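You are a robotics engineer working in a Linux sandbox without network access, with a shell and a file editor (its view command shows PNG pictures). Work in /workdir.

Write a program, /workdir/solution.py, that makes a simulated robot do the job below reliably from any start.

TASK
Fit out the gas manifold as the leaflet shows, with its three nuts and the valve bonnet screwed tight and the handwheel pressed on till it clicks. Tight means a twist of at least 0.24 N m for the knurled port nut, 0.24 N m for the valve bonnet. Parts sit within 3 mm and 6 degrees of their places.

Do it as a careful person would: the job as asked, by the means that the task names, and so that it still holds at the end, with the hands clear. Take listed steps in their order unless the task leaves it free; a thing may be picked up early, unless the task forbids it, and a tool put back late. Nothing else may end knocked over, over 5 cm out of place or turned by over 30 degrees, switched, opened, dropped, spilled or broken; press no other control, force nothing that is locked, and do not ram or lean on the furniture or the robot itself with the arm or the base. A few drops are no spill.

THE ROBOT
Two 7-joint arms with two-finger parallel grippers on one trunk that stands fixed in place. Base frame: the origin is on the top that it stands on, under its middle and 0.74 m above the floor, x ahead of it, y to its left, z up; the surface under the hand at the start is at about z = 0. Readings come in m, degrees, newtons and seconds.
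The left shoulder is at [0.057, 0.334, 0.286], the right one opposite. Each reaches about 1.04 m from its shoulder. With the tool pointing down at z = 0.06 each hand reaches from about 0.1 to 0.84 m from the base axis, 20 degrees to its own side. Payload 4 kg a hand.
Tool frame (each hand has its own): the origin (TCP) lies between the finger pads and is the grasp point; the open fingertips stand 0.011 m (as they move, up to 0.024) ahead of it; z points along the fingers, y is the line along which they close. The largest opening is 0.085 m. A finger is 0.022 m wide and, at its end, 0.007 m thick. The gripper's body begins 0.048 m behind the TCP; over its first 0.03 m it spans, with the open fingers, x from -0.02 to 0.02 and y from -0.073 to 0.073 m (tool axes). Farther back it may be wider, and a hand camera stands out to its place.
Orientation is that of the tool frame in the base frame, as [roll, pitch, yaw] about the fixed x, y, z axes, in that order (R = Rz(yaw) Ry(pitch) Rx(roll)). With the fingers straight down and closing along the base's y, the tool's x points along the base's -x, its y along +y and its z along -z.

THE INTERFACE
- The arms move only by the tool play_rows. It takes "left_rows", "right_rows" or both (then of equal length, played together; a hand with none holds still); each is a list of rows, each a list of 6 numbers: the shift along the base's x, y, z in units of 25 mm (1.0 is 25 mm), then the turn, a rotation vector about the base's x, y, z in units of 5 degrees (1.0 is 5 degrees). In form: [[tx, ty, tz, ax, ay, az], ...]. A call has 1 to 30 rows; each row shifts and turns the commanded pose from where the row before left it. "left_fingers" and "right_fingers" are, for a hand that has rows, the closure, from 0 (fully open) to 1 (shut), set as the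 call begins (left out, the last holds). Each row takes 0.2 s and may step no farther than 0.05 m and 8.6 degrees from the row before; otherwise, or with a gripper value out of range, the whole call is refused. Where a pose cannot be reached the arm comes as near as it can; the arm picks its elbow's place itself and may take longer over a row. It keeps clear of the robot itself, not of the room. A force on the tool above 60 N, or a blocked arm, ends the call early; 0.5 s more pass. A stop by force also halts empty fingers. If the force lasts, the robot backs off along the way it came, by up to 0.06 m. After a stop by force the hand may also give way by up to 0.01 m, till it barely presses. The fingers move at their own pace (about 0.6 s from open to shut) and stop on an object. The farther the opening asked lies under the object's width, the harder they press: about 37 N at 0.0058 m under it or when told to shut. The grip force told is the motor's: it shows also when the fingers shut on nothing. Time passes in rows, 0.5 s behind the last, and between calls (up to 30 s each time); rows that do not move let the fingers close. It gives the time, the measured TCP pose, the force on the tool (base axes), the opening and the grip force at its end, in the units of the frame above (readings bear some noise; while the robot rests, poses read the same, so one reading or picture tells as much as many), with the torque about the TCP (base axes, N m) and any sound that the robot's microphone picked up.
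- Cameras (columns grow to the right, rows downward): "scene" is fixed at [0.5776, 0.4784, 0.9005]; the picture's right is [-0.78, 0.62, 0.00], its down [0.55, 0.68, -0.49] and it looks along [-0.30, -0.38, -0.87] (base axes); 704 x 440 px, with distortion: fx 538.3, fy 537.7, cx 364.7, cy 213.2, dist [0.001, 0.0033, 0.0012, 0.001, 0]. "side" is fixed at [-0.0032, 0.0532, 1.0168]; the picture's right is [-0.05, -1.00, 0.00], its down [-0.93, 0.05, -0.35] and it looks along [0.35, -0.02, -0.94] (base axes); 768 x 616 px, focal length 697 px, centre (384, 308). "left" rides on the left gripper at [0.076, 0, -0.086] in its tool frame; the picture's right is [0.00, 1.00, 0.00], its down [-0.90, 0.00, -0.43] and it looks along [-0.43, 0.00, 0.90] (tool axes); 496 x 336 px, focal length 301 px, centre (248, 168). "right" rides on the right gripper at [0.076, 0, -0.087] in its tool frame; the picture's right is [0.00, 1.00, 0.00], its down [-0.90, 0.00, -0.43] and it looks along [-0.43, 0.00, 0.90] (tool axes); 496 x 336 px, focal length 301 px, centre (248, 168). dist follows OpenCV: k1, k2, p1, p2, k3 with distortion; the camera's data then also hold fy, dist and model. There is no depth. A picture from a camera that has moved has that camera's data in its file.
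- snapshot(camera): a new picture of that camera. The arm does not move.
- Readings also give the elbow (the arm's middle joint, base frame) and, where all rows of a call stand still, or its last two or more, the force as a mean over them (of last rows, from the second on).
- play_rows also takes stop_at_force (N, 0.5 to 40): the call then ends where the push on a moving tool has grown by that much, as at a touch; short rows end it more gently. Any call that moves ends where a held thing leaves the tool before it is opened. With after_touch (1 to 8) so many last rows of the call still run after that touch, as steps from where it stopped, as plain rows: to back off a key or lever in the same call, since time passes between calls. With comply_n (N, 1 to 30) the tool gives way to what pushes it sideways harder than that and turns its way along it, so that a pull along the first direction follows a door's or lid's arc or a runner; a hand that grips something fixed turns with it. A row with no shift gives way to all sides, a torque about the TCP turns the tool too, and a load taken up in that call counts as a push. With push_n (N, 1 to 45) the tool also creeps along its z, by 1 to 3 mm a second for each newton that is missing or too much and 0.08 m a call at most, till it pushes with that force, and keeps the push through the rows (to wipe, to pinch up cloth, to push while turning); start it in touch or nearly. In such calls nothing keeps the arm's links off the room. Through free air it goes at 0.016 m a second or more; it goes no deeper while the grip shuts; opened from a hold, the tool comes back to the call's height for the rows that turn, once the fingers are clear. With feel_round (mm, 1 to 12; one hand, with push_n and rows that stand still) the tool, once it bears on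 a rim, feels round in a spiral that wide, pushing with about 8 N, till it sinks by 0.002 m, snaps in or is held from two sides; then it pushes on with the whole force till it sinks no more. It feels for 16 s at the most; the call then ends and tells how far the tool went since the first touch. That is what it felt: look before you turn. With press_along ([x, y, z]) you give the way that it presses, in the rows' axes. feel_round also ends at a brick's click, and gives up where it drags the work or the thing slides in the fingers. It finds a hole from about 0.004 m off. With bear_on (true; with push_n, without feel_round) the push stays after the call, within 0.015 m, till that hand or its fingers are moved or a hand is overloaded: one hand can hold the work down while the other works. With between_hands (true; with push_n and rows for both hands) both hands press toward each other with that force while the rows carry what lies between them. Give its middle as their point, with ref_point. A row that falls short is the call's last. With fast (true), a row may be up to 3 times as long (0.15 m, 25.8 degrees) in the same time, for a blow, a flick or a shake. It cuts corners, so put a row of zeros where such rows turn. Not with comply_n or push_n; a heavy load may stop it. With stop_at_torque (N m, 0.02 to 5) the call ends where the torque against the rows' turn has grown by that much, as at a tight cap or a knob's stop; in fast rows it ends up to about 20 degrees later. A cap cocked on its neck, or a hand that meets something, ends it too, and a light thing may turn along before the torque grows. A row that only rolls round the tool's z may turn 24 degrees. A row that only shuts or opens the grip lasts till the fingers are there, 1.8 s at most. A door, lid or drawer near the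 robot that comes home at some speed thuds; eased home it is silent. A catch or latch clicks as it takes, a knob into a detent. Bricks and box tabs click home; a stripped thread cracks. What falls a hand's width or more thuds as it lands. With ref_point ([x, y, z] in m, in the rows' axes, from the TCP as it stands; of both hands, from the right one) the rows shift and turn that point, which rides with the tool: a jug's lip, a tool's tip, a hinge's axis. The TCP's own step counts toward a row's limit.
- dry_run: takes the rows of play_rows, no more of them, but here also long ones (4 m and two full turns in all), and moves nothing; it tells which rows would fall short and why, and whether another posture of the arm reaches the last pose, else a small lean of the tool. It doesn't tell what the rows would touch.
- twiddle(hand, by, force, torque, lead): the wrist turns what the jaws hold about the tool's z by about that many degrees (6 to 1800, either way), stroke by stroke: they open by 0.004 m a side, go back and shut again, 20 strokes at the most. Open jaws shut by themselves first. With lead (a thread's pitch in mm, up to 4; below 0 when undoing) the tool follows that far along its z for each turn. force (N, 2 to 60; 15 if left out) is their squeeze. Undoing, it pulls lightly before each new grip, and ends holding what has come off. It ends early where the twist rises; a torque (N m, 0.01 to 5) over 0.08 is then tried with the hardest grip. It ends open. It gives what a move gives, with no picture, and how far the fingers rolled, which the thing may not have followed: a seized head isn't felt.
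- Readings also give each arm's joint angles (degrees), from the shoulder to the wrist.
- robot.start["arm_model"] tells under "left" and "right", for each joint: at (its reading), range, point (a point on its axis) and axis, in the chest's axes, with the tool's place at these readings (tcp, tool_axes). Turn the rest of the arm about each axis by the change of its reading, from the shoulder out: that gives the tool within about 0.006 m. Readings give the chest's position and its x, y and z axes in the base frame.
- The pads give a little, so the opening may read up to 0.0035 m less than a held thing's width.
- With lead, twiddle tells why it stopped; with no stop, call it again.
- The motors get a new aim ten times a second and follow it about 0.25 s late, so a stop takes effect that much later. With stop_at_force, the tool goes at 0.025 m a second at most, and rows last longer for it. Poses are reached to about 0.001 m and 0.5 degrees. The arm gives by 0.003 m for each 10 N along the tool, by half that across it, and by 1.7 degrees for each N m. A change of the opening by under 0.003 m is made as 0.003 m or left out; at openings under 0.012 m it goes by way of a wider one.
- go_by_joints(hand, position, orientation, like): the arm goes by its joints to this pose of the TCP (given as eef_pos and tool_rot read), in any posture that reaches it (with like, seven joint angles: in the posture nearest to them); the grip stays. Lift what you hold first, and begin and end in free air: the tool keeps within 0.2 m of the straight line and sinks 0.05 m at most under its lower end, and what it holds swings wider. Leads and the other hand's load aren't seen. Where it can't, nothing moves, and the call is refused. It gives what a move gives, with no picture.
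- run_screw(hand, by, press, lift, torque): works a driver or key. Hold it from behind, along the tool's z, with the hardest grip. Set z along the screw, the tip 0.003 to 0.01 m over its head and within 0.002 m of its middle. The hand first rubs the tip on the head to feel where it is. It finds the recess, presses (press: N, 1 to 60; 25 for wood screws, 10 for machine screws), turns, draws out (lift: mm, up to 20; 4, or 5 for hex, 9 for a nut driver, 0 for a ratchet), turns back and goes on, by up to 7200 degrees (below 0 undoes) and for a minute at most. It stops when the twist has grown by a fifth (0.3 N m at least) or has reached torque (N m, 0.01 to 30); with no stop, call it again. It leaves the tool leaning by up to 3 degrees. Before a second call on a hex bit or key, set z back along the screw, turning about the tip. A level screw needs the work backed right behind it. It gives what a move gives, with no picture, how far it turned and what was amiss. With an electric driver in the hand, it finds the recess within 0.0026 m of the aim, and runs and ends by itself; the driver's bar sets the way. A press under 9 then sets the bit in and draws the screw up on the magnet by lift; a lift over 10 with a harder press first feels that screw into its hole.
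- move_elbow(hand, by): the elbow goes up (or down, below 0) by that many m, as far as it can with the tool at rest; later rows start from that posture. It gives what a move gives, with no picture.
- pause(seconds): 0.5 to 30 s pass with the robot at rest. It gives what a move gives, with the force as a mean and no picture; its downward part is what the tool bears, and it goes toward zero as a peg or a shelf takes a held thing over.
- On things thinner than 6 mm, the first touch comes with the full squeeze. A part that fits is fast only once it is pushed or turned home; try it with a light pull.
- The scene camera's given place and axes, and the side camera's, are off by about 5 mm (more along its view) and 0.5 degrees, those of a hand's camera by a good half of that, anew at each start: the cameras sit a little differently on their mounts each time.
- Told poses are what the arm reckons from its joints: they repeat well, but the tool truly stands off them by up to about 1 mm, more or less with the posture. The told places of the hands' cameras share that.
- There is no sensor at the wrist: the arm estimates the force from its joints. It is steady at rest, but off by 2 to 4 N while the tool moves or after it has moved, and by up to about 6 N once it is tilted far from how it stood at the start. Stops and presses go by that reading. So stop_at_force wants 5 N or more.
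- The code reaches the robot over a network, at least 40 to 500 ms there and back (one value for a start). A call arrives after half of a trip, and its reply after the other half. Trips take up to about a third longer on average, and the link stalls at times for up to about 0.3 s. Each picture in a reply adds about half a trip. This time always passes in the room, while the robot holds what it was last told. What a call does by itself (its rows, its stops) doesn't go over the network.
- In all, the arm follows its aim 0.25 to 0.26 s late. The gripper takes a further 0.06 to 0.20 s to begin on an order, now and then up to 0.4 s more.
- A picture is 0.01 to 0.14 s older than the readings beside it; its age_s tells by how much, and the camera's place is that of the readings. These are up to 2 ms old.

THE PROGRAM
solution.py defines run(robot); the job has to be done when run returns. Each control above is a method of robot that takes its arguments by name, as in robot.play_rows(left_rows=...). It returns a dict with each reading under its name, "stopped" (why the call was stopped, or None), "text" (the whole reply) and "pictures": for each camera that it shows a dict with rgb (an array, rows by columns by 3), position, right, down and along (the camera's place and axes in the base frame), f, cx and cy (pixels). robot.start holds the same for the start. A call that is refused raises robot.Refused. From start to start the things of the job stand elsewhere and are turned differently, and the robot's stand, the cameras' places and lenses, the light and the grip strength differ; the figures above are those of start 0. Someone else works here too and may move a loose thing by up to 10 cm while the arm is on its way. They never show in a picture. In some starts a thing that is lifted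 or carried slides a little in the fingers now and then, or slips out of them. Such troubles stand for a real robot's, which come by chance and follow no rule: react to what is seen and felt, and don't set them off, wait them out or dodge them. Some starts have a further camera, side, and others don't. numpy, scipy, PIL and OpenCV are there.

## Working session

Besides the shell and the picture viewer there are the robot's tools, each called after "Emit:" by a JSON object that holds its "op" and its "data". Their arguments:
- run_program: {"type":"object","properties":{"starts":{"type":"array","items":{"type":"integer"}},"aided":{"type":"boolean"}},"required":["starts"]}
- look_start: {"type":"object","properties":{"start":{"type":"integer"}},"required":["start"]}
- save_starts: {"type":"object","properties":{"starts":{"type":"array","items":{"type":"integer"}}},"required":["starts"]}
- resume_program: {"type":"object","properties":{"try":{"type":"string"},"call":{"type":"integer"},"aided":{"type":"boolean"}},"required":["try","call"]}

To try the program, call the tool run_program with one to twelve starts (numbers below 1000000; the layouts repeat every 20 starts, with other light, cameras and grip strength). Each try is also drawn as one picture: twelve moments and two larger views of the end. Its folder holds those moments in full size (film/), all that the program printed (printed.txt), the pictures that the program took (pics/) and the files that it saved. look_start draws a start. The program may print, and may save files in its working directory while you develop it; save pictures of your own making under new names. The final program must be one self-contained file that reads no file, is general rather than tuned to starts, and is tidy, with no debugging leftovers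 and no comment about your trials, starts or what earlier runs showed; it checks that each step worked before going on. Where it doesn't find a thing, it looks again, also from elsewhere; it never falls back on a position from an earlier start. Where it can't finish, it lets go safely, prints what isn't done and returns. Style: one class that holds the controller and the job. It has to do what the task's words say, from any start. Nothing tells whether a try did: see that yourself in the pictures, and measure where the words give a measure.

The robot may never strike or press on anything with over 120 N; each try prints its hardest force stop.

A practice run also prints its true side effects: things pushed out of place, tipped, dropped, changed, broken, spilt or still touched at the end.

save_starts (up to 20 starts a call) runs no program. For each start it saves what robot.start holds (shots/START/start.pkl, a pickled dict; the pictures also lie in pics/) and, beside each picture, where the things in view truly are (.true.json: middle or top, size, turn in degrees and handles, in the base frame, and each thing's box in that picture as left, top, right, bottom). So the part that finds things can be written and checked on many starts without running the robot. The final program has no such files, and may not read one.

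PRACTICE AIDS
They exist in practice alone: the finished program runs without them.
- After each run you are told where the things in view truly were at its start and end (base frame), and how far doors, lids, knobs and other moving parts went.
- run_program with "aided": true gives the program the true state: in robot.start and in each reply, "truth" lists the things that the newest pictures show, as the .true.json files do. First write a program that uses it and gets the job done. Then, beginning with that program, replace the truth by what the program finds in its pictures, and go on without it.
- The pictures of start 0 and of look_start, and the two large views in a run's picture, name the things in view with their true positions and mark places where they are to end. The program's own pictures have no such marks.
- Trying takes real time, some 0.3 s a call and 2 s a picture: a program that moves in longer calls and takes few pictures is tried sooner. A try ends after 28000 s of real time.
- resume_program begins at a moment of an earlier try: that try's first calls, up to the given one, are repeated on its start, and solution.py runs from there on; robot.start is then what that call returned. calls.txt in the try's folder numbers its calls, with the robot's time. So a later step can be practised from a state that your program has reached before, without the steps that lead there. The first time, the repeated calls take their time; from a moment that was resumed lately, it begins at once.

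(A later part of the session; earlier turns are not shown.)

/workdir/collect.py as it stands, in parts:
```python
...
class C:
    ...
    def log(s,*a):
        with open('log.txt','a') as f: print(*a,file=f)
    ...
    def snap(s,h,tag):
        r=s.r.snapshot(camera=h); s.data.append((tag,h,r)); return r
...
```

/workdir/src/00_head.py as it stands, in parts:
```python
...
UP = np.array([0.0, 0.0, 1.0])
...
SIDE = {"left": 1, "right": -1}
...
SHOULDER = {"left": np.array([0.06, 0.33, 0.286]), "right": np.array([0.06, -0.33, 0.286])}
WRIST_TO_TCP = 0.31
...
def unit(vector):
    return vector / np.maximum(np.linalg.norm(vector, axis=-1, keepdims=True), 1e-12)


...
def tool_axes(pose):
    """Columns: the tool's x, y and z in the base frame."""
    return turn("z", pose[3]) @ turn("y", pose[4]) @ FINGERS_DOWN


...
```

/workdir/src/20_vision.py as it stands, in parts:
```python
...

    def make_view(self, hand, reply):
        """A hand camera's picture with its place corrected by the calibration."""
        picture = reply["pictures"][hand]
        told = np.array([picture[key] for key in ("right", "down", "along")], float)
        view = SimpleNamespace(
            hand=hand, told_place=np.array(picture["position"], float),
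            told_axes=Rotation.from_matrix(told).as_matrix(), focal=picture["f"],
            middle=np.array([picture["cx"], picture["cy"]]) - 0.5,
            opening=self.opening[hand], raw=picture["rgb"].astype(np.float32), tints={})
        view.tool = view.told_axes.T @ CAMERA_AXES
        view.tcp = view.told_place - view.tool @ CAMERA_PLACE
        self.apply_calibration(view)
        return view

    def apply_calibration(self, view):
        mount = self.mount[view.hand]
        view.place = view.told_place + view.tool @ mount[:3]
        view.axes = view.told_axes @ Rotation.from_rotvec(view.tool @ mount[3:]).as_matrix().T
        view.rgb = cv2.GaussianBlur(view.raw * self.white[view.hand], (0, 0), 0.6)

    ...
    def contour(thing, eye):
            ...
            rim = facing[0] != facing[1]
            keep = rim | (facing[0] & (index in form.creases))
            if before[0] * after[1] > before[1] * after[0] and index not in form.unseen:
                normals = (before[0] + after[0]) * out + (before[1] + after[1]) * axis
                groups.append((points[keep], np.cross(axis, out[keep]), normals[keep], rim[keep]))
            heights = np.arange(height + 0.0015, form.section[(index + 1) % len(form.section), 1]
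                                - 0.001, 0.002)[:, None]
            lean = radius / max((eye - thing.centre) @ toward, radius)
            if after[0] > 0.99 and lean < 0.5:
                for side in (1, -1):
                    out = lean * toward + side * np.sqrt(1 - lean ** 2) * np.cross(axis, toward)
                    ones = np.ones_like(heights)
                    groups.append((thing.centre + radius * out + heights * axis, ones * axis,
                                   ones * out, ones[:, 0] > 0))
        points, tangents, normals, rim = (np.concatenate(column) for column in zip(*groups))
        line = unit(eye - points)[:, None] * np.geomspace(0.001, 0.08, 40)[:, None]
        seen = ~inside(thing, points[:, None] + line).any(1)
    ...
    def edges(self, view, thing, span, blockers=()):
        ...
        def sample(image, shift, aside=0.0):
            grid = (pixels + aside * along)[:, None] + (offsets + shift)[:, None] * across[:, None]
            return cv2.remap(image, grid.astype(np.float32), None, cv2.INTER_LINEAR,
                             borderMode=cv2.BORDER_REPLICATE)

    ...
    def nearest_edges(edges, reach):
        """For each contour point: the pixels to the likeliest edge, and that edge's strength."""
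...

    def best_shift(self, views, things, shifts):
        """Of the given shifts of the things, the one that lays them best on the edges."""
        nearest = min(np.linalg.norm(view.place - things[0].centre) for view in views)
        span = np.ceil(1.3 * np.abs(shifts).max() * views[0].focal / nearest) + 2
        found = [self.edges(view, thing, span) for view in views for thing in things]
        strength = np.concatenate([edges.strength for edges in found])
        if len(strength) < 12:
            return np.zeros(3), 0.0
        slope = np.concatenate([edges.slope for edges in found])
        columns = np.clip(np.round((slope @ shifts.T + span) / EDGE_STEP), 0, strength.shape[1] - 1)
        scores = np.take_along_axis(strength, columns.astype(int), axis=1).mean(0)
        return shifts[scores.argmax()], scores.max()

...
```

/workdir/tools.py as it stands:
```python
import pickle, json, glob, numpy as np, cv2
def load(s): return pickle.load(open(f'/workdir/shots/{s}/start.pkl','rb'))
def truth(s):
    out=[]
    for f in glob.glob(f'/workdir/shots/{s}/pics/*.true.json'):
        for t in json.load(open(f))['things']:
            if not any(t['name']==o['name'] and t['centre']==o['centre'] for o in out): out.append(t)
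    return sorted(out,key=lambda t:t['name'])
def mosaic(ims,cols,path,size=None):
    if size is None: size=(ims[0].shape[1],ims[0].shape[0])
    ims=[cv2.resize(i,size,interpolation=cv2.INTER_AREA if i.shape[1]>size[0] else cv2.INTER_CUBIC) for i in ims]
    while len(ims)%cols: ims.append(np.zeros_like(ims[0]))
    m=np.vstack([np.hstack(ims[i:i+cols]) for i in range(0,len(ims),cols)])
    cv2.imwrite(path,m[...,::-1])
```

```bash
cd /workdir && python - <<'E'
from tools import *
s=load(0); print(s['arm_model']['right'])
for i in range(20):
    s=load(i); print(i,np.round(s['left_eef_pos'],2),np.round(s['left_joint angles']).astype(int),np.round(s['right_eef_pos'],2),np.round(s['right_joint angles']).astype(int), np.round(s['left_tool_rot']),np.round(s['right_tool_rot']))
E
cat > fk.py <<'E'
from tools import *
from scipy.spatial.transform import Rotation as Ro
MODEL=load(0)['arm_model']
def fk(h,q):
    m=MODEL[h]; R=np.eye(3); t=np.zeros(3); pts=[]
    for a,p,ax,v in zip(m['at'],m['point'],m['axis'],q):
        p=np.array(p); pts.append(R@p+t); Q=Ro.from_rotvec(np.array(ax)/np.linalg.norm(ax)*np.radians(v-a)).as_matrix()
        t=t+R@(p-Q@p); R=R@Q
    c=np.array([0,0,0.2858])
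    return R@np.array(m['tcp'])+t+c, R@np.array(m['tool_axes']).T, np.array(pts)+c
E
python - <<'E'
import sys; sys.path.insert(0,'/workdir')
from fk import *
np.set_printoptions(precision=3,suppress=True)
for h in ('left','right'):
  for q in ([0,20,0,110,0,50,180],[20,20,0,110,0,50,180],[0,20,0,110,30,50,180],[0,20,0,110,0,50,150]):
    p,R,P=fk(h,q); print(h,q,p,'x',R[:,0],'z',R[:,2],'elbow',P[3],'wrist',P[5])
E
```

```text
{'at': [25.12, 12.02, -17.53, 81.21, 3.63, 87.35, 137.57], 'range': [[-175.0, 175.0], [-126.0, 126.0], [-175.0, 175.0], [2.0, 145.0], [-175.0, 175.0], [-117.0, 117.0], [-175.0, 175.0]], 'point': [[0.06, -0.33, -0.1283], [0.0623, -0.3349, 0.0], [0.1047, -0.322, 0.2058], [0.1401, -0.2987, 0.412], [0.2894, -0.1535, 0.4026], [0.3673, -0.0819, 0.3977], [0.3672, -0.0819, 0.2302]], 'axis': [[0.0, 0.0, 1.0], [-0.4245, 0.9055, 0.0], [-0.1886, -0.0884, -0.9781], [-0.6715, 0.7384, 0.0627], [-0.737, -0.6743, 0.0468], [-0.675, 0.7378, -0.0004], [0.0001, 0.0007, 1.0]], 'slides': [False, False, False, False, False, False, False], 'tcp': [0.3672, -0.082, 0.0882], 'tool_axes': [[-1.0, -0.0004, 0.0001], [-0.0004, 1.0, -0.0007], [-0.0001, -0.0007, -1.0]]}
0 [0.4  0.22 0.29] [-36  22 -73  99  22  75 138] [ 0.37 -0.08  0.37] [ 25  12 -18  81   4  87 138] [180.   0. 180.] [-180.    0.  180.]
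1 [0.44 0.32 0.27] [-50  36 -84  98  36  80 140] [ 0.44 -0.12  0.32] [  3  22 -38  82  13  81 139] [180.   0. 180.] [180.   0. 180.]
2 [0.41 0.21 0.33] [ -6  11 -31  92   6  78 154] [ 0.48 -0.25  0.34] [-34  34 -78  81  33  91 139] [ 180.    0. -180.] [ 180.    0. -180.]
3 [0.45 0.31 0.29] [-23  16 -34  95   9  73 167] [ 0.45 -0.08  0.32] [ 19  23 -20  77   8  81 141] [-180.   -0. -180.] [ 180.    0. -180.]
4 [0.4  0.22 0.29] [-16  12 -40  99   8  72 154] [ 0.45 -0.11  0.31] [  7  22 -32  82  12  79 140] [180.   0. 180.] [-180.    0.  180.]
5 [0.42 0.35 0.34] [-60  34 -96  91  34  92 144] [ 0.37 -0.05  0.35] [ 33  15 -11  82   3  83 136] [ 180.    0. -180.] [180.   0. 180.]
6 [0.44 0.31 0.35] [-49  33 -88  85  33  93 143] [ 0.37 -0.05  0.36] [ 36  14  -7  80   2  86 137] [ 180.    0. -180.] [ 180.    0. -180.]
7 [0.43 0.17 0.32] [ -6  17 -39  89  11  78 145] [ 0.48 -0.25  0.28] [-32  33 -70  89  31  80 140] [ 180.    0. -180.] [ 180.    0. -180.]
8 [0.38 0.26 0.37] [  0   2 -13  92   1  86 167] [ 0.45 -0.08  0.32] [ 20  23 -20  76   8  82 141] [180.   0. 180.] [ 180.    0. -180.]
9 [0.4  0.22 0.28] [-16  13 -41 101   9  70 153] [ 0.44 -0.12  0.33] [  3  22 -38  81  13  82 139] [180.   0. 180.] [-180.    0. -180.]
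10 [0.43 0.16 0.29] [  2  18 -31  92  10  72 146] [ 0.48 -0.26  0.3 ] [-34  34 -74  87  32  84 139] [-180.    0.  180.] [ 180.    0. -180.]
11 [0.37 0.27 0.37] [  3   1  -7  94   0  85 170] [ 0.44 -0.13  0.3 ] [  1  22 -39  85  14  78 140] [-180.    0.  180.] [-180.    0. -180.]
12 [0.54 0.4  0.28] [  20   30   47   80  -22   79 -153] [ 0.46 -0.06  0.27] [ 26  26 -14  80   6  75 140] [-180.    0.  180.] [-180.    0. -180.]
13 [0.5  0.45 0.29] [  22   28   58   86  -24   79 -142] [0.38 0.02 0.33] [ 51  22   5  74  -2  84 134] [180.   0. 180.] [-180.    0.  180.]
14 [0.45 0.11 0.28] [  8  23 -32  87  12  74 139] [ 0.46 -0.29  0.35] [-41  30 -78  82  29  91 145] [180.   0. 180.] [-180.    0.  180.]
15 [0.51 0.36 0.27] [  22   24   39   87  -15   74 -161] [ 0.45 -0.07  0.28] [ 19  26 -22  81  10  75 138] [ 180.    0. -180.] [-180.   -0.  180.]
16 [0.42 0.19 0.31] [-27  24 -69  92  22  80 136] [ 0.36 -0.1   0.36] [ 21  10 -19  86   3  84 140] [-180.    0. -180.] [-180.   -0. -180.]
17 [0.48 0.39 0.31] [  16   17   34   87  -10   78 -161] [ 0.46 -0.06  0.37] [ 25  24 -16  65   6  92 141] [180.   0. 180.] [-180.   -0. -180.]
18 [0.38 0.26 0.36] [122 -32  71  96  30  94 129] [ 0.45 -0.07  0.36] [ 36  22   4  70  -2  89 148] [180.   0. 180.] [180.  -0. 180.]
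19 [0.45 0.31 0.28] [-46  30 -74  96  29  77 147] [ 0.45 -0.09  0.31] [ 17  23 -22  78   9  80 141] [ 180.    0. -180.] [-180.    0.  180.]
left [0, 20, 0, 110, 0, 50, 180] [0.445 0.329 0.17 ] x [-1. -0.  0.] z [-0.  0. -1.] elbow [0.204 0.335 0.681] wrist [0.445 0.329 0.479]
left [20, 20, 0, 110, 0, 50, 180] [0.421 0.197 0.17 ] x [-0.94   0.342  0.   ] z [-0.  0. -1.] elbow [0.197 0.286 0.681] wrist [0.421 0.197 0.479]
left [0, 20, 0, 110, 30, 50, 180] [0.465 0.447 0.194] x [-0.945  0.321  0.066] z [ 0.066  0.383 -0.921] elbow [0.204 0.335 0.681] wrist [0.445 0.329 0.479]
left [0, 20, 0, 110, 0, 50, 150] [0.445 0.329 0.17 ] x [-0.866 -0.5    0.   ] z [-0.  0. -1.] elbow [0.204 0.335 0.681] wrist [0.445 0.329 0.479]
right [0, 20, 0, 110, 0, 50, 180] [ 0.445 -0.329  0.17 ] x [-1.  0.  0.] z [-0.  0. -1.] elbow [ 0.204 -0.335  0.681] wrist [ 0.445 -0.329  0.479]
right [20, 20, 0, 110, 0, 50, 180] [ 0.421 -0.197  0.17 ] x [-0.94  -0.342  0.   ] z [-0.  0. -1.] elbow [ 0.197 -0.286  0.681] wrist [ 0.421 -0.197  0.479]
right [0, 20, 0, 110, 30, 50, 180] [ 0.465 -0.447  0.194] x [-0.945 -0.321  0.066] z [ 0.066 -0.383 -0.921] elbow [ 0.204 -0.335  0.681] wrist [ 0.445 -0.329  0.479]
right [0, 20, 0, 110, 0, 50, 150] [ 0.445 -0.329  0.17 ] x [-0.866  0.5    0.   ] z [-0.  0. -1.] elbow [ 0.204 -0.335  0.681] wrist [ 0.445 -0.329  0.479]
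```

```bash
cd /workdir && cat > t6.py <<'E'
from fk import *
exec(open('src/00_head.py').read())
UPPER_ARM,FOREARM=0.4208,0.3143
def posture(hand,position,axes):
    mirror=np.array([1,SIDE[hand],1])
    x,z=axes[...,0]*mirror,axes[...,2]*mirror
    span=position*mirror-WRIST_TO_TCP*z-SHOULDER['left']
    length=np.linalg.norm(span,axis=-1)
    out=unit(span*(1,1,0)); across=np.cross(UP,out)
    bend=np.arccos(np.clip((length**2-UPPER_ARM**2-FOREARM**2)/(2*UPPER_ARM*FOREARM),-1,1))
    lean=np.arccos(span[...,2]/length)-np.arctan2(FOREARM*np.sin(bend),UPPER_ARM+FOREARM*np.cos(bend))
    d=lambda a:np.sin(a)[...,None]*out+np.cos(a)[...,None]*UP
    fore,under=d(lean+bend),d(lean+bend+np.pi/2)
    hinge=unit(np.cross(fore,z)); dot=lambda a,b:(a*b).sum(-1)
    q=np.degrees(np.stack([-np.arctan2(out[...,1],out[...,0]),lean,0*lean,bend,np.arctan2(dot(z,across),dot(z,under)),np.arccos(dot(z,fore)),np.arctan2(-dot(x,hinge),-dot(x,np.cross(hinge,z)))],-1))
    return q,(SHOULDER['left']+UPPER_ARM*d(lean))*mirror
np.set_printoptions(precision=3,suppress=True)
for h in SIDE:
    q=[15,30,0,100,25,60,120]; p,R,P=fk(h,q); print(posture(h,p,R),P[3])
for i in range(20):
    s=load(i); o=[]
    for h in SIDE:
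        pose=np.array([0.40,SIDE[h]*0.36,0.22,SIDE[h]*50,0]); q1,_=posture(h,pose[:3],tool_axes(pose)); q0=np.array(s[h+'_joint angles'])
        F=[fk(h,q0+(q1-q0)*t) for t in np.linspace(0,1,21)]
        T=np.array([f[0] for f in F]); E=np.array([f[2][3] for f in F]); W=np.array([f[2][5] for f in F])
        o.append(f'{h} tcp {T.min(0)} {T.max(0)} elb y {np.abs(E[:,1]).max():.2f} wr x {W[:,0].max():.2f}')
    print(i,*o)
print(q1)
E
python t6.py
```

```text
(array([ 15.19 ,  29.995,   0.   ,  99.991,  24.95 ,  60.081, 119.855]), array([0.263, 0.275, 0.65 ])) [0.265 0.281 0.65 ]
(array([ 15.194,  29.992,   0.   ,  99.981,  24.942,  60.088, 119.851]), array([ 0.263, -0.275,  0.65 ])) [ 0.265 -0.281  0.65 ]
0 left tcp [0.399 0.22  0.22 ] [0.403 0.359 0.288] elb y 0.43 wr x 0.42 right tcp [ 0.367 -0.359  0.22 ] [ 0.423 -0.082  0.374] elb y 0.34 wr x 0.42
1 left tcp [0.393 0.314 0.205] [0.442 0.359 0.272] elb y 0.52 wr x 0.45 right tcp [ 0.4   -0.359  0.22 ] [ 0.448 -0.121  0.318] elb y 0.34 wr x 0.45
2 left tcp [0.4   0.206 0.22 ] [0.419 0.359 0.327] elb y 0.34 wr x 0.42 right tcp [ 0.4   -0.359  0.22 ] [ 0.479 -0.255  0.336] elb y 0.47 wr x 0.48
3 left tcp [0.4   0.306 0.22 ] [0.449 0.359 0.29 ] elb y 0.38 wr x 0.45 right tcp [ 0.4   -0.359  0.22 ] [ 0.462 -0.084  0.319] elb y 0.34 wr x 0.46
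4 left tcp [0.4   0.221 0.22 ] [0.409 0.359 0.294] elb y 0.36 wr x 0.41 right tcp [ 0.4   -0.359  0.22 ] [ 0.451 -0.113  0.311] elb y 0.34 wr x 0.45
5 left tcp [0.39  0.323 0.217] [0.418 0.359 0.344] elb y 0.54 wr x 0.45 right tcp [ 0.373 -0.359  0.22 ] [ 0.428 -0.051  0.345] elb y 0.34 wr x 0.43
6 left tcp [0.4   0.303 0.22 ] [0.444 0.359 0.354] elb y 0.51 wr x 0.46 right tcp [ 0.372 -0.359  0.22 ] [ 0.429 -0.055  0.363] elb y 0.34 wr x 0.43
7 left tcp [0.4   0.167 0.22 ] [0.432 0.359 0.316] elb y 0.35 wr x 0.44 right tcp [ 0.4   -0.359  0.218] [ 0.481 -0.254  0.281] elb y 0.46 wr x 0.48
8 left tcp [0.38  0.259 0.22 ] [0.405 0.359 0.374] elb y 0.34 wr x 0.41 right tcp [ 0.4   -0.359  0.22 ] [ 0.463 -0.077  0.318] elb y 0.34 wr x 0.46
9 left tcp [0.4   0.221 0.22 ] [0.408 0.359 0.281] elb y 0.36 wr x 0.41 right tcp [ 0.4   -0.359  0.22 ] [ 0.449 -0.119  0.325] elb y 0.34 wr x 0.45
10 left tcp [0.4  0.16 0.22] [0.435 0.359 0.285] elb y 0.34 wr x 0.44 right tcp [ 0.4   -0.359  0.219] [ 0.478 -0.257  0.298] elb y 0.47 wr x 0.48
11 left tcp [0.371 0.271 0.22 ] [0.402 0.359 0.37 ] elb y 0.34 wr x 0.40 right tcp [ 0.4   -0.359  0.22 ] [ 0.444 -0.13   0.304] elb y 0.34 wr x 0.45
12 left tcp [0.4   0.359 0.22 ] [0.541 0.399 0.278] elb y 0.34 wr x 0.54 right tcp [ 0.4   -0.359  0.22 ] [ 0.467 -0.055  0.272] elb y 0.34 wr x 0.47
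13 left tcp [0.4   0.359 0.22 ] [0.497 0.445 0.286] elb y 0.34 wr x 0.50 right tcp [ 0.376 -0.359  0.22 ] [0.446 0.019 0.33 ] elb y 0.34 wr x 0.45
14 left tcp [0.4   0.112 0.22 ] [0.449 0.359 0.279] elb y 0.34 wr x 0.45 right tcp [ 0.4   -0.359  0.22 ] [ 0.462 -0.285  0.353] elb y 0.47 wr x 0.47
15 left tcp [0.4   0.359 0.22 ] [0.511 0.367 0.274] elb y 0.34 wr x 0.51 right tcp [ 0.4   -0.359  0.22 ] [ 0.464 -0.066  0.276] elb y 0.34 wr x 0.46
16 left tcp [0.4   0.189 0.22 ] [0.42  0.359 0.31 ] elb y 0.41 wr x 0.44 right tcp [ 0.362 -0.359  0.22 ] [ 0.416 -0.102  0.359] elb y 0.34 wr x 0.42
17 left tcp [0.4   0.359 0.22 ] [0.479 0.393 0.313] elb y 0.34 wr x 0.48 right tcp [ 0.4   -0.359  0.22 ] [ 0.473 -0.062  0.373] elb y 0.34 wr x 0.47
18 left tcp [0.363 0.264 0.22 ] [0.4   0.359 0.391] elb y 0.51 wr x 0.40 right tcp [ 0.4   -0.359  0.22 ] [ 0.471 -0.071  0.36 ] elb y 0.34 wr x 0.47
19 left tcp [0.4   0.309 0.216] [0.447 0.359 0.279] elb y 0.48 wr x 0.45 right tcp [ 0.4   -0.359  0.22 ] [ 0.46  -0.087  0.314] elb y 0.34 wr x 0.46
[ -5.042  10.515   0.    112.171   0.     57.314 135.042]
```

```bash
cd /workdir && cp src/00_head.py old_head.py && cat > src/00_head.py <<'E'
"""Fit out the gas manifold: rings, ferrules, tubes, nuts, poppet, bonnet and handwheel.

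Everything is found with the two hand cameras, by fitting models of the round parts to the edges
in the pictures.  Lengths are in metres and angles in degrees.  A tool pose is the array
(x, y, z, heading, pitch): the fingers point down, tipped by pitch about their closing line and
then turned by heading about the vertical.  A body is a kind of thing with a centre and an axis.
A step that fails raises RuntimeError; the job then tidies up and tries that part again.
"""
import itertools
from types import SimpleNamespace

import cv2
import numpy as np
from scipy.spatial.transform import Rotation

UP = np.array([0.0, 0.0, 1.0])

# The robot.
SIDE = {"left": 1, "right": -1}
OTHER = {"left": "right", "right": "left"}
SHOULDER = {"left": np.array([0.06, 0.33, 0.286]), "right": np.array([0.06, -0.33, 0.286])}
READY = {hand: np.array([0.39, 0.40 * side, 0.21, 50.0 * side, 0.0]) for hand, side in SIDE.items()}
UPPER_ARM, FOREARM, WRIST_TO_TCP = 0.4208, 0.3143, 0.31
JOINT_LOW = np.array([-150, 1, -1, 20, -120, 10, -167])
JOINT_HIGH = np.array([150, 110, 1, 143, 120, 113, 167])
MAST = [((-0.11, -0.05, 0.0), (0.05, 0.05, 0.8)), ((0.0, -0.03, 0.07), (0.088, 0.03, 0.115))]
FULL_OPENING = 0.085
HALF_PAD = 0.011
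CAMERA_PLACE = np.array([0.0763, 0.0, -0.0861])
CAMERA_AXES = np.array([[0.0, 1.0, 0.0], [-0.9027, 0.0, -0.4303], [-0.4303, 0.0, 0.9027]])
STILL = [0.0] * 6

# Edge fitting; step and noise are in pixels, a score is the mean strength of the edges met.
EDGE_STEP = 0.5
EDGE_NOISE = 1.5
GOOD_SCORE = 0.36

# The kit, in the frame of the manifold: origin on the bench under its middle, y along it.
PORT_TOP = 0.098
PORTS = {"GAS": 0.12, "PROBE": 0.04, "BLANK": -0.04, "VENT": -0.12}
PEGS = [(-0.055, 0.23, 0.021), (-0.055, 0.285, 0.021), (-0.055, 0.34, 0.021)]
RACK_HOLES = [(0.045, 0.238, 0.049), (0.045, 0.29, 0.049), (0.045, 0.342, 0.049)]
BOARD = ((-0.21, -0.385, 0.0), (0.12, 0.385, 0.01))
LABEL = ((-0.21, -0.075, 0.01), (-0.185, 0.075, 0.01))
PLATE = ((-0.06, -0.165, 0.0), (0.045, 0.165, 0.02))
PIPE = ((-0.022, -0.195, 0.034), (0.022, 0.195, 0.078))
RACK = ((0.03, 0.215, 0.0), (0.06, 0.365, 0.03))
LEAFLET = ((0.125, -0.228, 0.0), (0.30, 0.228, 0.28))
SHELF = ((0.19, -1.0, 0.42), (0.5, 1.0, 0.8))
WALLS = [((0.32, -1.0, 0.0), (0.5, 1.0, 1.0)), ((-0.6, 0.70, 0.0), (0.5, 1.0, 1.0))]

# The leaflet's steps, in order.
TUBES = {"GAS": "copper pipe", "PROBE": "ceramic tube", "BLANK": "blanking rod"}
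STEPS = ([("ring", port) for port in TUBES] + [("ferrule", port) for port in TUBES]
         + [(tube, port) for port, tube in TUBES.items()] + [("nut", port) for port in TUBES]
         + [("poppet", "VENT"), ("bonnet", "VENT"), ("handwheel", "VENT")])
THREAD_PITCH = 1.5
TIGHT = 0.30


def unit(vector):
    return vector / np.maximum(np.linalg.norm(vector, axis=-1, keepdims=True), 1e-12)


def dot(first, second):
    return (first * second).sum(-1)


def wrap(degrees):
    return (degrees + 180) % 360 - 180


def tilt_of(axis):
    return np.degrees(np.arccos(np.clip(axis[..., 2], -1, 1)))


def about(axis, degrees):
    return Rotation.from_rotvec(np.asarray(axis) * degrees, degrees=True).as_matrix()


def combinations(*ranges):
    return np.array(list(itertools.product(*ranges)), float)


def grid(reach, step, heights=(0.0,)):
    """Shifts on a level square grid, repeated at the given heights."""
    line = np.arange(-reach, reach + step / 2, step)
    return combinations(line, line, heights)


def cross_axes(axis):
    """Two unit vectors at right angles to the axis and to each other."""
    first = unit(np.cross(axis, (1.0, 0.0, 0.0) if abs(axis[0]) < 0.9 else (0.0, 1.0, 0.0)))
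    return first, np.cross(axis, first)


def corners(box):
    return combinations(*zip(*box))


def box_distance(points, box):
    low, high = np.array(box)
    beyond = np.maximum(low - points, points - high)
    return np.linalg.norm(np.maximum(beyond, 0), axis=-1) + np.minimum(beyond.max(axis=-1), 0)


def tool_axes(poses):
    """Columns: the tool's x, y and z in the base frame."""
    return Rotation.from_euler("ZY", poses[..., 3:], degrees=True).as_matrix() * (-1, 1, -1)


def shifted(poses, shift):
    moved = np.array(poses, float)
    moved[..., :3] += shift
    return moved


def poses_placing(tool_point, places, angles):
    """The poses with these headings and pitches that bring a point of the tool to the places."""
    poses = np.concatenate([np.zeros(np.shape(angles)[:-1] + (3,)), angles], axis=-1)
    return shifted(poses, places - dot(tool_axes(poses), np.asarray(tool_point)[..., None, :]))


def between(start, end, step, turn):
    """Evenly spaced poses after start, up to end."""
    count = max(np.linalg.norm((end - start)[:3]) / step, np.linalg.norm((end - start)[3:]) / turn)
    return np.linspace(start, end, max(int(np.ceil(count)), 1) + 1)[1:]


def posture(hand, poses):
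    """Joint angles and elbow place of an arm that takes the poses with its elbow highest."""
    mirror = np.array([1, SIDE[hand], 1])
    axes = tool_axes(poses)
    tool_x, tool_z = axes[..., 0] * mirror, axes[..., 2] * mirror
    span = poses[..., :3] * mirror - WRIST_TO_TCP * tool_z - SHOULDER["left"]
    length, out = np.linalg.norm(span, axis=-1), unit(span * (1, 1, 0))
    bend = np.arccos(np.clip((length ** 2 - UPPER_ARM ** 2 - FOREARM ** 2)
                             / (2 * UPPER_ARM * FOREARM), -1, 1))
    lean = (np.arccos(span[..., 2] / length)
            - np.arctan2(FOREARM * np.sin(bend), UPPER_ARM + FOREARM * np.cos(bend)))
    upper, fore, under = (np.sin(angle)[..., None] * out + np.cos(angle)[..., None] * UP
                          for angle in (lean, lean + bend, lean + bend + np.pi / 2))
    hinge = unit(np.cross(fore, tool_z))
    joints = [-np.arctan2(out[..., 1], out[..., 0]), lean, 0 * lean, bend,
              np.arctan2(dot(tool_z, np.cross(UP, out)), dot(tool_z, under)),
              np.arccos(np.clip(dot(tool_z, fore), -1, 1)),
              np.arctan2(-dot(tool_x, hinge), -dot(tool_x, np.cross(hinge, tool_z)))]
    return np.degrees(np.stack(joints, axis=-1)), (SHOULDER["left"] + UPPER_ARM * upper) * mirror


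def tip_reach(opening):
    """How far the fingertips stand ahead of the TCP at an opening."""
    swing = 0.0376 - (FULL_OPENING - opening) / 2
    return 0.011 + 0.97 * (np.sqrt(0.0571 ** 2 - swing ** 2) - 0.043)


def tool_balls(opening):
    """Balls (x, y, z, radius) that cover the fingers, the gripper and the wrist."""
    pad, tip = opening / 2, tip_reach(opening)
    quarter = [(0.0105, pad + 0.0005, tip - 0.0005, 0.0005),
               (0.0105, pad + 0.007, tip - 0.0005, 0.0005),
               (0.0, pad + 0.0035, tip - 0.0035, 0.0035), (0.006, pad + 0.006, tip - 0.011, 0.006),
               (0.0, pad + 0.013, tip - 0.024, 0.013), (0.0, pad + 0.018, tip - 0.045, 0.018),
               (0.0, 0.05, -0.06, 0.024), (0.0, 0.02, -0.07, 0.022), (0.0, 0.0, -0.095, 0.046)]
    balls = [np.multiply(ball, (x, y, 1, 1)) for ball in quarter for x in (1, -1) for y in (1, -1)]
    balls += [(0.0, 0.0, z, 0.05) for z in np.linspace(-0.14, -WRIST_TO_TCP, 5)]
    for y in (1, -1):
        balls += [(0.081, 0.01 * y, -0.092, 0.031), (0.05, 0.028 * y, -0.165, 0.026),
                  (-0.052, 0.008 * y, -0.09, 0.026)]
    return np.unique(np.array(balls) + 0.0, axis=0)


def arm_balls(hand, poses, opening):
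    """Centres and radii of balls that cover an arm from its elbow on, at each of the poses."""
    balls, axes = tool_balls(opening), tool_axes(poses)
    wrist, elbow = poses[:, :3] - WRIST_TO_TCP * axes[..., 2], posture(hand, poses)[1]
    centres = np.concatenate([poses[:, None, :3] + balls[:, :3] @ axes.transpose(0, 2, 1),
                              np.linspace(elbow, wrist, 4, endpoint=False, axis=1)], axis=1)
    return centres, np.r_[balls[:, 3], 0.09, 0.075, 0.065, 0.06]


E
cat > src/10_shapes.py <<'E'
def shape(outline, creases=(), colour=None, unseen=(), **facts):
    """A solid of revolution from its section, given in mm as (radius, height) counter-clockwise.

    The corners listed in creases show as edges even against the thing itself; those in unseen
    never do.  For a part, seat is the height of its centre when fitted and pinch is how far above
    its centre the fingertips go.
    """
    section = np.array(outline, float) / 1000
    sides = np.roll(section, -1, axis=0) - section
    filled = cv2.fillPoly(np.zeros((400, 120), np.uint8),
                          [np.round(section * 4000 + (0, 200)).astype(np.int32)], 1)
    return SimpleNamespace(
        section=section, normals=unit(sides[:, ::-1] * (1, -1)), creases=creases, unseen=unseen,
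        colour=colour, solid=cv2.erode(filled, np.ones((3, 3))) > 0, radius=section[:, 0].max(),
        foot=section[:, 1].min(), top=section[:, 1].max(), **facts)


def tube(bore, colour):
    return shape([(bore, -38.6), (5.85, -38.6), (5.85, 38.6), (bore, 38.6)], (0, 1, 2, 3), colour,
                 seat=0.111, pinch=0.012)


SHAPES = {
    "arm base": shape([(0, -170), (48, -170), (48, 170), (0, 170)]),
    "peg": shape([(0, -11), (8, -11), (8, -2), (5.4, -2), (5.4, 3), (0, 3)]),
    "rack hole": shape([(6.5, -39), (15, -39), (15, -19), (6.5, -19)]),
    "port": shape([(6.3, -40), (13.2, -40), (13.2, -12), (13.2, -0.1), (10.3, -0.3), (10.3, -6),
                   (6.3, -6)], (3, 4, 6), unseen=(0, 1, 2)),
    "vent": shape([(7.25, -40), (13.2, -40), (13.2, -12), (13.2, -0.1), (7.25, -0.3)], (3, 4),
                  "brass", unseen=(0, 1, 2)),
    "ring": shape([(7.95 + 1.8 * np.cos(angle), 1.8 * np.sin(angle))
                   for angle in np.radians(np.arange(0, 360, 30))], (), "green",
                  seat=0.094, pinch=-0.003),
    "ferrule": shape([(6.2, -6.4), (9.75, -6.3), (9.75, 6.5), (6.2, 6.6)], (0, 1, 2, 3), "brass",
                     seat=0.103, pinch=-0.002),
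    "copper pipe": tube(4.6, "copper"),
    "ceramic tube": tube(3.0, "white"),
    "blanking rod": tube(0.0, "black"),
    "nut": shape([(14.4, -11.7), (17.75, -11.7), (17.75, 11.4), (6.3, 11.8), (6.3, 6.5),
                  (14.4, 6.5)], (0, 1, 2, 3), seat=0.102, pinch=-0.008),
    "poppet": shape([(0, -13), (6.9, -13), (6.9, 13.1), (0, 13.1)], (1, 2), "blue",
                    seat=0.0955, pinch=0.0045),
    "bonnet": shape([(14.4, -20.6), (17.75, -20.6), (17.75, 2.4), (7.9, 2.4), (7.9, 8.8), (4, 8.8),
                     (4, 20.5), (0, 20.5), (0, -1), (14.4, -1)], (0, 1, 2, 4, 6), "brass",
                    seat=0.110, pinch=-0.016),
    "handwheel": shape([(4.2, -8.8), (19.5, -8.8), (20.6, -1), (20.6, 8.8), (0, 8.8), (0, 3),
                        (4.2, 3)], (0, 1, 3), "red", seat=0.128, pinch=-0.005),
}
EITHER_WAY_UP = ("ring", "ferrule", "poppet", *TUBES.values())


def body(kind, centre, axis=UP, stand=None):
    """A thing somewhere; stand is the peg or rack hole that it is kept in, if any."""
    return SimpleNamespace(kind=kind, shape=SHAPES[kind], centre=np.array(centre, float),
                           axis=unit(np.array(axis, float)), stand=stand, score=0.0)


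def radius_and_height(thing, points):
    offset = points - thing.centre
    height = offset @ thing.axis
    return np.sqrt(np.maximum(dot(offset, offset) - height ** 2, 0)), height


def inside(thing, points):
    radius, height = radius_and_height(thing, points)
    rows = np.clip(np.round(height * 4000) + 200, 0, 399).astype(int)
    return thing.shape.solid[rows, np.minimum(np.round(radius * 4000), 119).astype(int)]


def body_distance(points, thing):
    """Distance from the points to the cylinder round a thing."""
    form = thing.shape
    return box_distance(np.stack(radius_and_height(thing, points), axis=-1),
                        ((-form.radius, form.foot), (form.radius, form.top)))


def rim_points(thing):
    """Points round the corners of a thing's section."""
    first, second = cross_axes(thing.axis)
    out = np.array([np.cos(angle) * first + np.sin(angle) * second
                    for angle in np.radians(np.arange(0, 360, 45))])
    return np.concatenate([thing.centre + radius * out + height * thing.axis
                           for radius, height in thing.shape.section])


def resting_height(form, tilt):
    """How high the centre of a thing that leans by tilt stands above its lowest point."""
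    angle = np.radians(tilt)
    return (form.section @ (abs(np.sin(angle)), -np.cos(angle))).max() + 0.0004


def apart(first, second):
    """Level distance between points."""
    return np.linalg.norm(first[..., :2] - second[..., :2], axis=-1)


E
cat > src/15_motion.py <<'E'
class ManifoldJob:
    """Moves the two arms, reads their cameras and fits the parts in the leaflet's order."""

    def __init__(self, robot):
        self.robot = robot
        self.reading = robot.start
        self.aim, self.aim_axes = {}, {}
        for hand in SIDE:
            self.take_up_pose(hand)
        self.held = dict.fromkeys(SIDE)  # bodies in the tool frame
        self.mount = {hand: np.zeros(6) for hand in SIDE}  # shift and turn of each camera
        self.white = {hand: np.ones(3, np.float32) for hand in SIDE}
        self.kit_origin, self.kit_yaw = None, 0.0
        self.loose = []
        self.fitted = {port: [] for port in PORTS}
        self.last_seen = {}

    # ------------------------------------------------------------------ moving

    def command(self, control, **arguments):
        try:
            self.reading = getattr(self.robot, control)(**arguments)
        except self.robot.Refused as refusal:
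            raise RuntimeError(f"{control} was refused: {refusal}") from refusal
        return self.reading

    def opening(self, hand):
        return self.reading[hand + "_opening"]

    def position(self, hand):
        return np.array(self.reading[hand + "_eef_pos"], float)

    def orientation(self, hand):
        return Rotation.from_euler("xyz", self.reading[hand + "_tool_rot"], degrees=True).as_matrix()

    def take_up_pose(self, hand):
        """Count further moves from where the tool is measured to be."""
        axes = self.aim_axes[hand] = self.orientation(hand)
        angles = np.arctan2((-axes[0, 1], axes[2, 0]), (axes[1, 1], -axes[2, 2]))
        self.aim[hand] = np.r_[self.position(hand), np.degrees(angles)]

    def play(self, hand, poses, step=0.03, **options):
        """Move in straight legs through the poses; False if the arm did not get there."""
        start = self.aim[hand]
        points = [start]
        for pose in poses:
            points += [*between(points[-1], pose, step, 7.0), pose]
        points = np.array(points)
        axes = Rotation.from_matrix(np.concatenate([[self.aim_axes[hand]], tool_axes(points)]))
        rows = np.hstack([np.diff(points[:, :3], axis=0, prepend=[start[:3]]) / 0.025,
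                          (axes[1:] * axes[:-1].inv()).as_rotvec(degrees=True) / 5]).tolist()
        if np.abs(rows[0]).max() < 1e-6:
            del rows[0]
        for first in range(0, len(rows), 30):
            reply = self.command("play_rows", **{hand + "_rows": rows[first:first + 30]}, **options)
            if reply["stopped"]:
                break
        twisted = Rotation.from_matrix(self.orientation(hand)) * axes[-1].inv()
        if (reply["stopped"] or twisted.magnitude() > np.radians(2.0)
                or np.linalg.norm(self.position(hand) - points[-1, :3]) > 0.004):
            self.log("  play short", hand, points[-1], self.position(hand), reply["stopped"], [t[:150] for t in reply["text"].split("\n") if "reach" in t], reply[hand + "_joint angles"])  # DEV
            self.take_up_pose(hand)
            return False
        self.aim[hand], self.aim_axes[hand] = points[-1], axes[-1].as_matrix()
        return True

    def go(self, hand, *poses, **options):
        if not self.play(hand, poses, **options):
            self.check_hold(hand)
            raise RuntimeError(f"the {hand} arm stopped short: {self.reading['stopped']}")

    def touch_down(self, hand, depth, force=8.0):
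        """Go straight down by depth at the most; True if something stopped the tool."""
        start = self.aim[hand]
        if self.play(hand, [shifted(start, -depth * UP)], step=0.003, stop_at_force=force):
            return False
        self.aim[hand] = np.r_[start[:2], self.aim[hand][2], start[3:]]
        self.aim_axes[hand] = tool_axes(start)
        return True

    def set_fingers(self, hand, opening):
        closure = float(np.clip(1 - opening / FULL_OPENING, 0, 1))
        self.command("play_rows", **{hand + "_rows": [STILL] * 2, hand + "_fingers": closure})

    def travel(self, hand, goal):
        """Go to a pose round whatever is in the way; False if there is no way."""
        for other_moved in (False, True):
            path = self.route(hand, self.aim[hand], goal)
            if path is not None:
                break
            if other_moved or not self.park(OTHER[hand]):
                return False
        self.go(hand, *path)
        self.raise_elbow(hand)
        return True

    def raise_elbow(self, hand):
        elbow = np.array(self.reading[hand + "_elbow"])
        highest = posture(hand, self.aim[hand])[1]
        if np.linalg.norm(elbow - highest) > 0.07:
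            self.command("move_elbow", hand=hand, by=float(highest[2] - elbow[2]) + 0.01)
            self.log("  elbow", hand, elbow, highest, self.reading[hand + "_elbow"], self.position(hand) - self.aim[hand][:3])  # DEV

    def make_ready(self, hand):
        """Bring an arm that is in free air to its ready pose, with every joint unwound."""
        turn = Rotation.from_matrix(tool_axes(READY[hand])).as_euler("xyz", degrees=True)
        self.command("go_by_joints", hand=hand, position=READY[hand][:3].tolist(),
                     orientation=turn.tolist(), like=posture(hand, READY[hand])[0].tolist())
        self.take_up_pose(hand)
        self.log("ready", hand, self.aim[hand], self.reading[hand + "_joint angles"])  # DEV

    def park(self, hand):
        """Take a hand out of the other's way; False if it is there already or cannot go."""
        if np.linalg.norm(self.aim[hand][:3] - READY[hand][:3]) < 0.01:
            return False
        path = self.route(hand, self.aim[hand], READY[hand])
        if path is None:
            return False
        self.go(hand, *path)
        wound = self.reading[hand + "_joint angles"] - posture(hand, READY[hand])[0]
        if np.abs(wound).max() > 20:
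            self.log("wound", hand, wound)  # DEV
            self.make_ready(hand)
        return True

    def use(self, hand):
        self.park(OTHER[hand])

    # ------------------------------------------------------------------ keeping clear

    def kit_point(self, points):
        return self.kit_origin + np.asarray(points) @ about(UP, self.kit_yaw).T

    def kit_coordinates(self, points):
        return (points - self.kit_origin) @ about(UP, self.kit_yaw)

    def port(self, name):
        return body("vent" if name == "VENT" else "port", self.kit_point((0, PORTS[name], PORT_TOP)))

    def stack(self, name):
        """A port and what has been fitted to it."""
        return [self.port(name)] + self.fitted[name]

    def floor_height(self, point):
        local = self.kit_coordinates(point)
        return max([0.0] + [box[1][2] for box in (BOARD, PLATE)
                            if box_distance(local * (1, 1, 0), box) < 0.001])

    def room(self, points, without=()):
        """Distance from each point to the nearest known thing, the moving arms aside."""
        gaps = [points[..., 2]] + [box_distance(points, box) for box in MAST]
        things = [body("arm base", shoulder * (1, 1, 0.6)) for shoulder in SHOULDER.values()]
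        if self.kit_origin is not None:
            local = self.kit_coordinates(points)
            gaps += [box_distance(local, box) for box in (BOARD, PLATE, PIPE, RACK, SHELF, *WALLS)]
            foot, top = np.array(LEAFLET)
            face = unit(np.array([foot[2] - top[2], 0, top[0] - foot[0]]))
            gaps.append(np.maximum(box_distance(local, LEAFLET), (local - foot) @ face))
            things += [body("peg", self.kit_point(peg)) for peg in PEGS]
            things += self.loose + [thing for name in PORTS for thing in self.stack(name)]
        gap = np.min(gaps, axis=0)
        for thing in things:
            if not any(thing is other for other in without):
                near = apart(points, thing.centre) < gap + 0.05
                gap[near] = np.minimum(gap[near], body_distance(points[near], thing))
        return gap

    def clearance(self, hand, poses, opening, held=None, without=(), other_at=None):
        """How far an arm and its load keep from everything at each pose; -1 where out of reach."""
        joints = posture(hand, poses)[0]
        reached = ((joints >= JOINT_LOW) & (joints <= JOINT_HIGH)).all(axis=1)
        gaps = np.full(len(poses), -1.0)
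        if not reached.any():
            return gaps
        poses = poses[reached]
        centres, radii = arm_balls(hand, poses, opening)
        if held is not None:
            load = poses[:, None, :3] + rim_points(held) @ tool_axes(poses).transpose(0, 2, 1)
            centres = np.concatenate([centres, load], axis=1)
            radii = np.r_[radii, np.zeros(load.shape[1])]
        gap = self.room(centres, without)
        other = OTHER[hand]
        other_pose = self.aim[other] if other_at is None else other_at
        other_centres, other_radii = arm_balls(other, other_pose[None], FULL_OPENING)
        upper_arm = np.linspace(SHOULDER[other], posture(other, other_pose)[1], 6)
        for centre, radius in [*zip(other_centres[0], other_radii), *zip(upper_arm, [0.06] * 6)]:
            if radius > 0.015:
                gap = np.minimum(gap, np.linalg.norm(centres - centre, axis=-1) - radius - 0.015)
        gaps[reached] = (gap - radii).min(axis=1)
        return gaps

    def route(self, hand, start, goal):
        """The shortest of some simple paths from start to goal that is clear, or None."""
        def gaps(poses):
            return self.clearance(hand, np.array(poses), self.opening(hand), self.held[hand])

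        def raised(pose, height):
            return np.r_[pose[:2], max(pose[2], height), pose[3:]]

        start_gap, goal_gap = gaps([start, goal])
        if goal_gap < 0:
            return None
        paths = []
        for turns, height in itertools.product((0, 360, -360), (0.0, 0.09, 0.13, 0.17, 0.21, 0.25)):
            end = np.r_[goal[:3], start[3] + wrap(goal[3] - start[3]) + turns, goal[4]]
            rise, drop, middle = raised(start, height), raised(end, height), (start + end) / 2
            outward = unit((middle[:3] - SHOULDER[hand]) * (1, 1, 0))
            detour = np.r_[SHOULDER[hand][:2] + 0.36 * outward[:2], max(height, 0.13), middle[3], 0]
            for vias in ([], [detour], [np.r_[drop[:3], rise[3:]]], [np.r_[rise[:3], drop[3:]]]):
                path = [start]
                for pose in (rise, *vias, drop, end):
                    if np.abs(pose - path[-1]).max() > 1e-6:
                        path.append(pose)
                legs = np.diff(path, axis=0) * (1, 1, 1, 0.003, 0.003)
                paths.append((np.linalg.norm(legs, axis=1).sum() + 0.02 * len(path), path))
        for _, path in sorted(paths, key=lambda entry: entry[0]):
            poses = np.concatenate([[start]] + [between(*leg, 0.008, 5.0)
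                                                for leg in zip(path, path[1:])])
            from_start, from_goal = (np.linalg.norm(poses[:, :3] - end[:3], axis=1)
                                     for end in (start, goal))
            needed = np.minimum(0.015, np.minimum(start_gap - 0.001 + 0.2 * from_start,
                                                  goal_gap - 0.001 + 0.2 * from_goal))
            if start_gap < 0:
                needed[from_start < 0.03] = -1
            if (gaps(poses) >= np.where(from_start < 0.03, needed, np.maximum(needed, 0))).all():
                return path[1:] or [start]
        return None

    def effort(self, hand, poses):
        """A measure of how far the poses are from where a hand is."""
        here = self.aim[hand]
        roll = posture(hand, poses)[0][:, 6] - posture(hand, here)[0][6]
        return (np.linalg.norm(poses[:, :3] - here[:3], axis=1) / 0.1 + np.abs(roll) / 70
                + np.abs(poses[:, 4] - here[4]) / 40)

    @staticmethod
    def hands_by_distance(point):
        return sorted(SIDE, key=lambda hand: apart(point, SHOULDER[hand]))

E
python - <<'E'
s=open('/workdir/src/20_vision.py').read()
s=s.replace('''    def make_view(self, hand, reply):
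        """A hand camera's picture with its place corrected by the calibration."""
        picture = reply["pictures"][hand]
''','''    def snap(self, hand):
        """A hand camera's picture with its place corrected by the calibration."""
        picture = self.robot.snapshot(camera=hand)["pictures"][hand]
''').replace("self.opening[hand]","self.opening(hand)")
s=s.replace("        self.apply_calibration(view)\n        return view\n","        self.apply_calibration(view)\n        self.keep(view, picture)  # DEV\n        return view\n")
s=s.replace("if after[0] > 0.99 and lean < 0.5:","if after[0] > 0.99 and lean < 0.5 and index + 1 not in form.unseen:")
s=s.replace('''            grid = (pixels + aside * along)[:, None] + (offsets + shift)[:, None] * across[:, None]
            return cv2.remap(image, grid.astype(np.float32), None, cv2.INTER_LINEAR,''','''            lines = (pixels + aside * along)[:, None] + (offsets + shift)[:, None] * across[:, None]
            return cv2.remap(image, lines.astype(np.float32), None, cv2.INTER_LINEAR,''')
a=s.index("    def best_shift"); 
s=s[:a]+'''    def best_shift(self, views, things, shifts, blockers=()):
        """Of the given shifts of the things, the one that lays them best on the edges."""
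        nearest = min(np.linalg.norm(view.place - things[0].centre) for view in views)
        span = np.ceil(1.3 * np.abs(shifts).max() * views[0].focal / nearest) + 2
        found = [self.edges(view, thing, span, blockers) for view in views for thing in things]
        strength = np.concatenate([edges.strength for edges in found])
        if len(strength) < 12:
            return np.zeros(3), 0.0
        slope = np.concatenate([edges.slope for edges in found])
        columns = np.clip(np.round((slope @ shifts.T + span) / EDGE_STEP), 0, strength.shape[1] - 1)
        scores = np.take_along_axis(strength, columns.astype(int), axis=1).mean(0)
        return shifts[scores.argmax()], scores.max()

    def refine(self, views, thing, spread, tilt_spread, blockers=(), axes=np.eye(3)):
        """Fit a thing to the edges near it.

        The spreads tell how far it may have shifted along each of the axes and turned about them.
        """
        fitted = body(thing.kind, thing.centre, thing.axis, thing.stand)
        prior = np.zeros((5, 5))
        prior[:3, :3] = axes / np.square(spread) @ axes.T
        for reach in (2.5, 2.0, 1.5, 1.5, 1.0, 1.0):
            found = [self.edges(view, fitted, 5, blockers) for view in views]
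            points = np.concatenate([edges.points for edges in found])
            if len(points) < 12:
                fitted.score = 0.0
                return fitted
            slope = np.concatenate([edges.slope for edges in found])
            miss, weight = np.hstack([self.nearest_edges(edges, reach) for edges in found])
            tips = np.array(cross_axes(fitted.axis))
            prior[3:, 3:] = tips @ axes / np.square(np.radians(tilt_spread)) @ (tips @ axes).T
            design = np.hstack([slope, np.cross(points - fitted.centre, slope) @ tips.T])
            gone = np.r_[fitted.centre - thing.centre, tips @ np.cross(thing.axis, fitted.axis)]
            weighted = design.T * weight / EDGE_NOISE ** 2
            step = np.linalg.solve(weighted @ design + prior, weighted @ miss - prior @ gone)
            fitted.centre = fitted.centre + step[:3]
            fitted.axis = unit(fitted.axis + np.cross(step[3:] @ tips, fitted.axis))
            fitted.score = weight.mean()
        return fitted

    def relocate(self, views, thing, reach, blockers=(), tilt_spread=0.01):
        """Fit a thing that may have shifted sideways by up to reach."""
        shift = self.best_shift(views, [thing], grid(reach, 0.0005), blockers)[0]
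        moved = body(thing.kind, thing.centre + shift, thing.axis, thing.stand)
        return self.refine(views, moved, (0.002, 0.002, 0.0001), tilt_spread, blockers)

    def resolve(self, views, kind, rough, floors):
        """The pose of a part that rests in any way, near a rough place, on one of the floors."""
        form = SHAPES[kind]
        turn = 8 if kind in TUBES.values() else 18
        guesses = []
        for tilt in np.arange(0, 91 if kind in EITHER_WAY_UP else 181, 18):
            centre = np.r_[rough[:2], resting_height(form, tilt)]
            count = max(round(360 / turn * np.sin(np.radians(tilt))), 1)
            for heading in np.arange(count) * 360 / count:
                guess = body(kind, centre, about(UP, heading) @ about((0, 1, 0), tilt) @ UP)
                guess.centre += floors[0] * UP
                shifts = grid(0.006 + 0.6 * form.radius, 0.001, np.subtract(floors, floors[0]))
                shift, guess.score = self.best_shift(views, [guess], shifts)
                guess.centre += shift
                guesses.append(guess)
        guesses = guesses[:1] + sorted(guesses[1:], key=lambda guess: -guess.score)[:6]
        fits = [self.refine(views, self.refine(views, guess, 0.003, 15), 0.002, 6)
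                for guess in guesses]
        self.log("  resolve", kind, [(round(float(tilt_of(f.axis))), round(float(f.score), 2)) for f in fits])  # DEV
        best = max(fits, key=lambda fit: fit.score + 0.03 * (tilt_of(fit.axis) < 8))
        if kind in EITHER_WAY_UP and best.axis[2] < 0:
            best.axis = -best.axis
        standing = np.add(floors, resting_height(form, 0))
        height = standing[np.abs(standing - best.centre[2]).argmin()]
        if tilt_of(best.axis) < 8 and abs(height - best.centre[2]) < 0.003:
            return self.relocate(views, body(kind, np.r_[best.centre[:2], height]), 0.002)
        return best

    def adjust(self, views):
        """Fit the manifold's place and the camera's mounting to views of the four ports."""
        hand = views[0].hand
        prior = np.diag(1 / np.array([0.003] * 3 + [0.006] * 3 + [0.05, 0.05, 0.0002, 0.1]) ** 2)
        for reach in (None, None, 2.0, 1.5, 1.0, 1.0, 1.0):
            ports = [self.port(name) for name in PORTS]
            designs, misses, weights = [], [], []
            for view in views:
                if reach is None:
                    shift = self.best_shift([view], ports, grid(0.012, 0.0005) @ view.axes)[0]
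                for port in ports:
                    edges = self.edges(view, port, 4)
                    miss, weight = self.nearest_edges(edges, reach or 1.0)
                    if reach is None:
                        miss, weight = edges.slope @ shift, np.full(len(miss), 0.05)
                    designs.append(np.hstack([
                        -edges.slope @ view.tool,
                        -np.cross(edges.points - view.place, edges.slope) @ view.tool, edges.slope,
                        np.cross(edges.points - self.kit_origin, edges.slope)[:, 2:]]))
                    misses.append(miss)
                    weights.append(weight)
            design, miss, weight = (np.concatenate(a) for a in (designs, misses, weights))
            gone = np.r_[self.mount[hand], 0, 0, self.kit_origin[2], 0]
            weighted = design.T * weight / EDGE_NOISE ** 2
            step = np.linalg.solve(weighted @ design + prior, weighted @ miss - prior @ gone)
            self.mount[hand] = self.mount[hand] + step[:6]
            self.kit_origin = self.kit_origin + step[6:9]
            self.kit_yaw += np.degrees(step[9])
            for view in views:
                self.apply_calibration(view)
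        return weight.mean()

'''
open('/workdir/src/20_vision.py','w').write(s)
E
```

```text
(no output)
```

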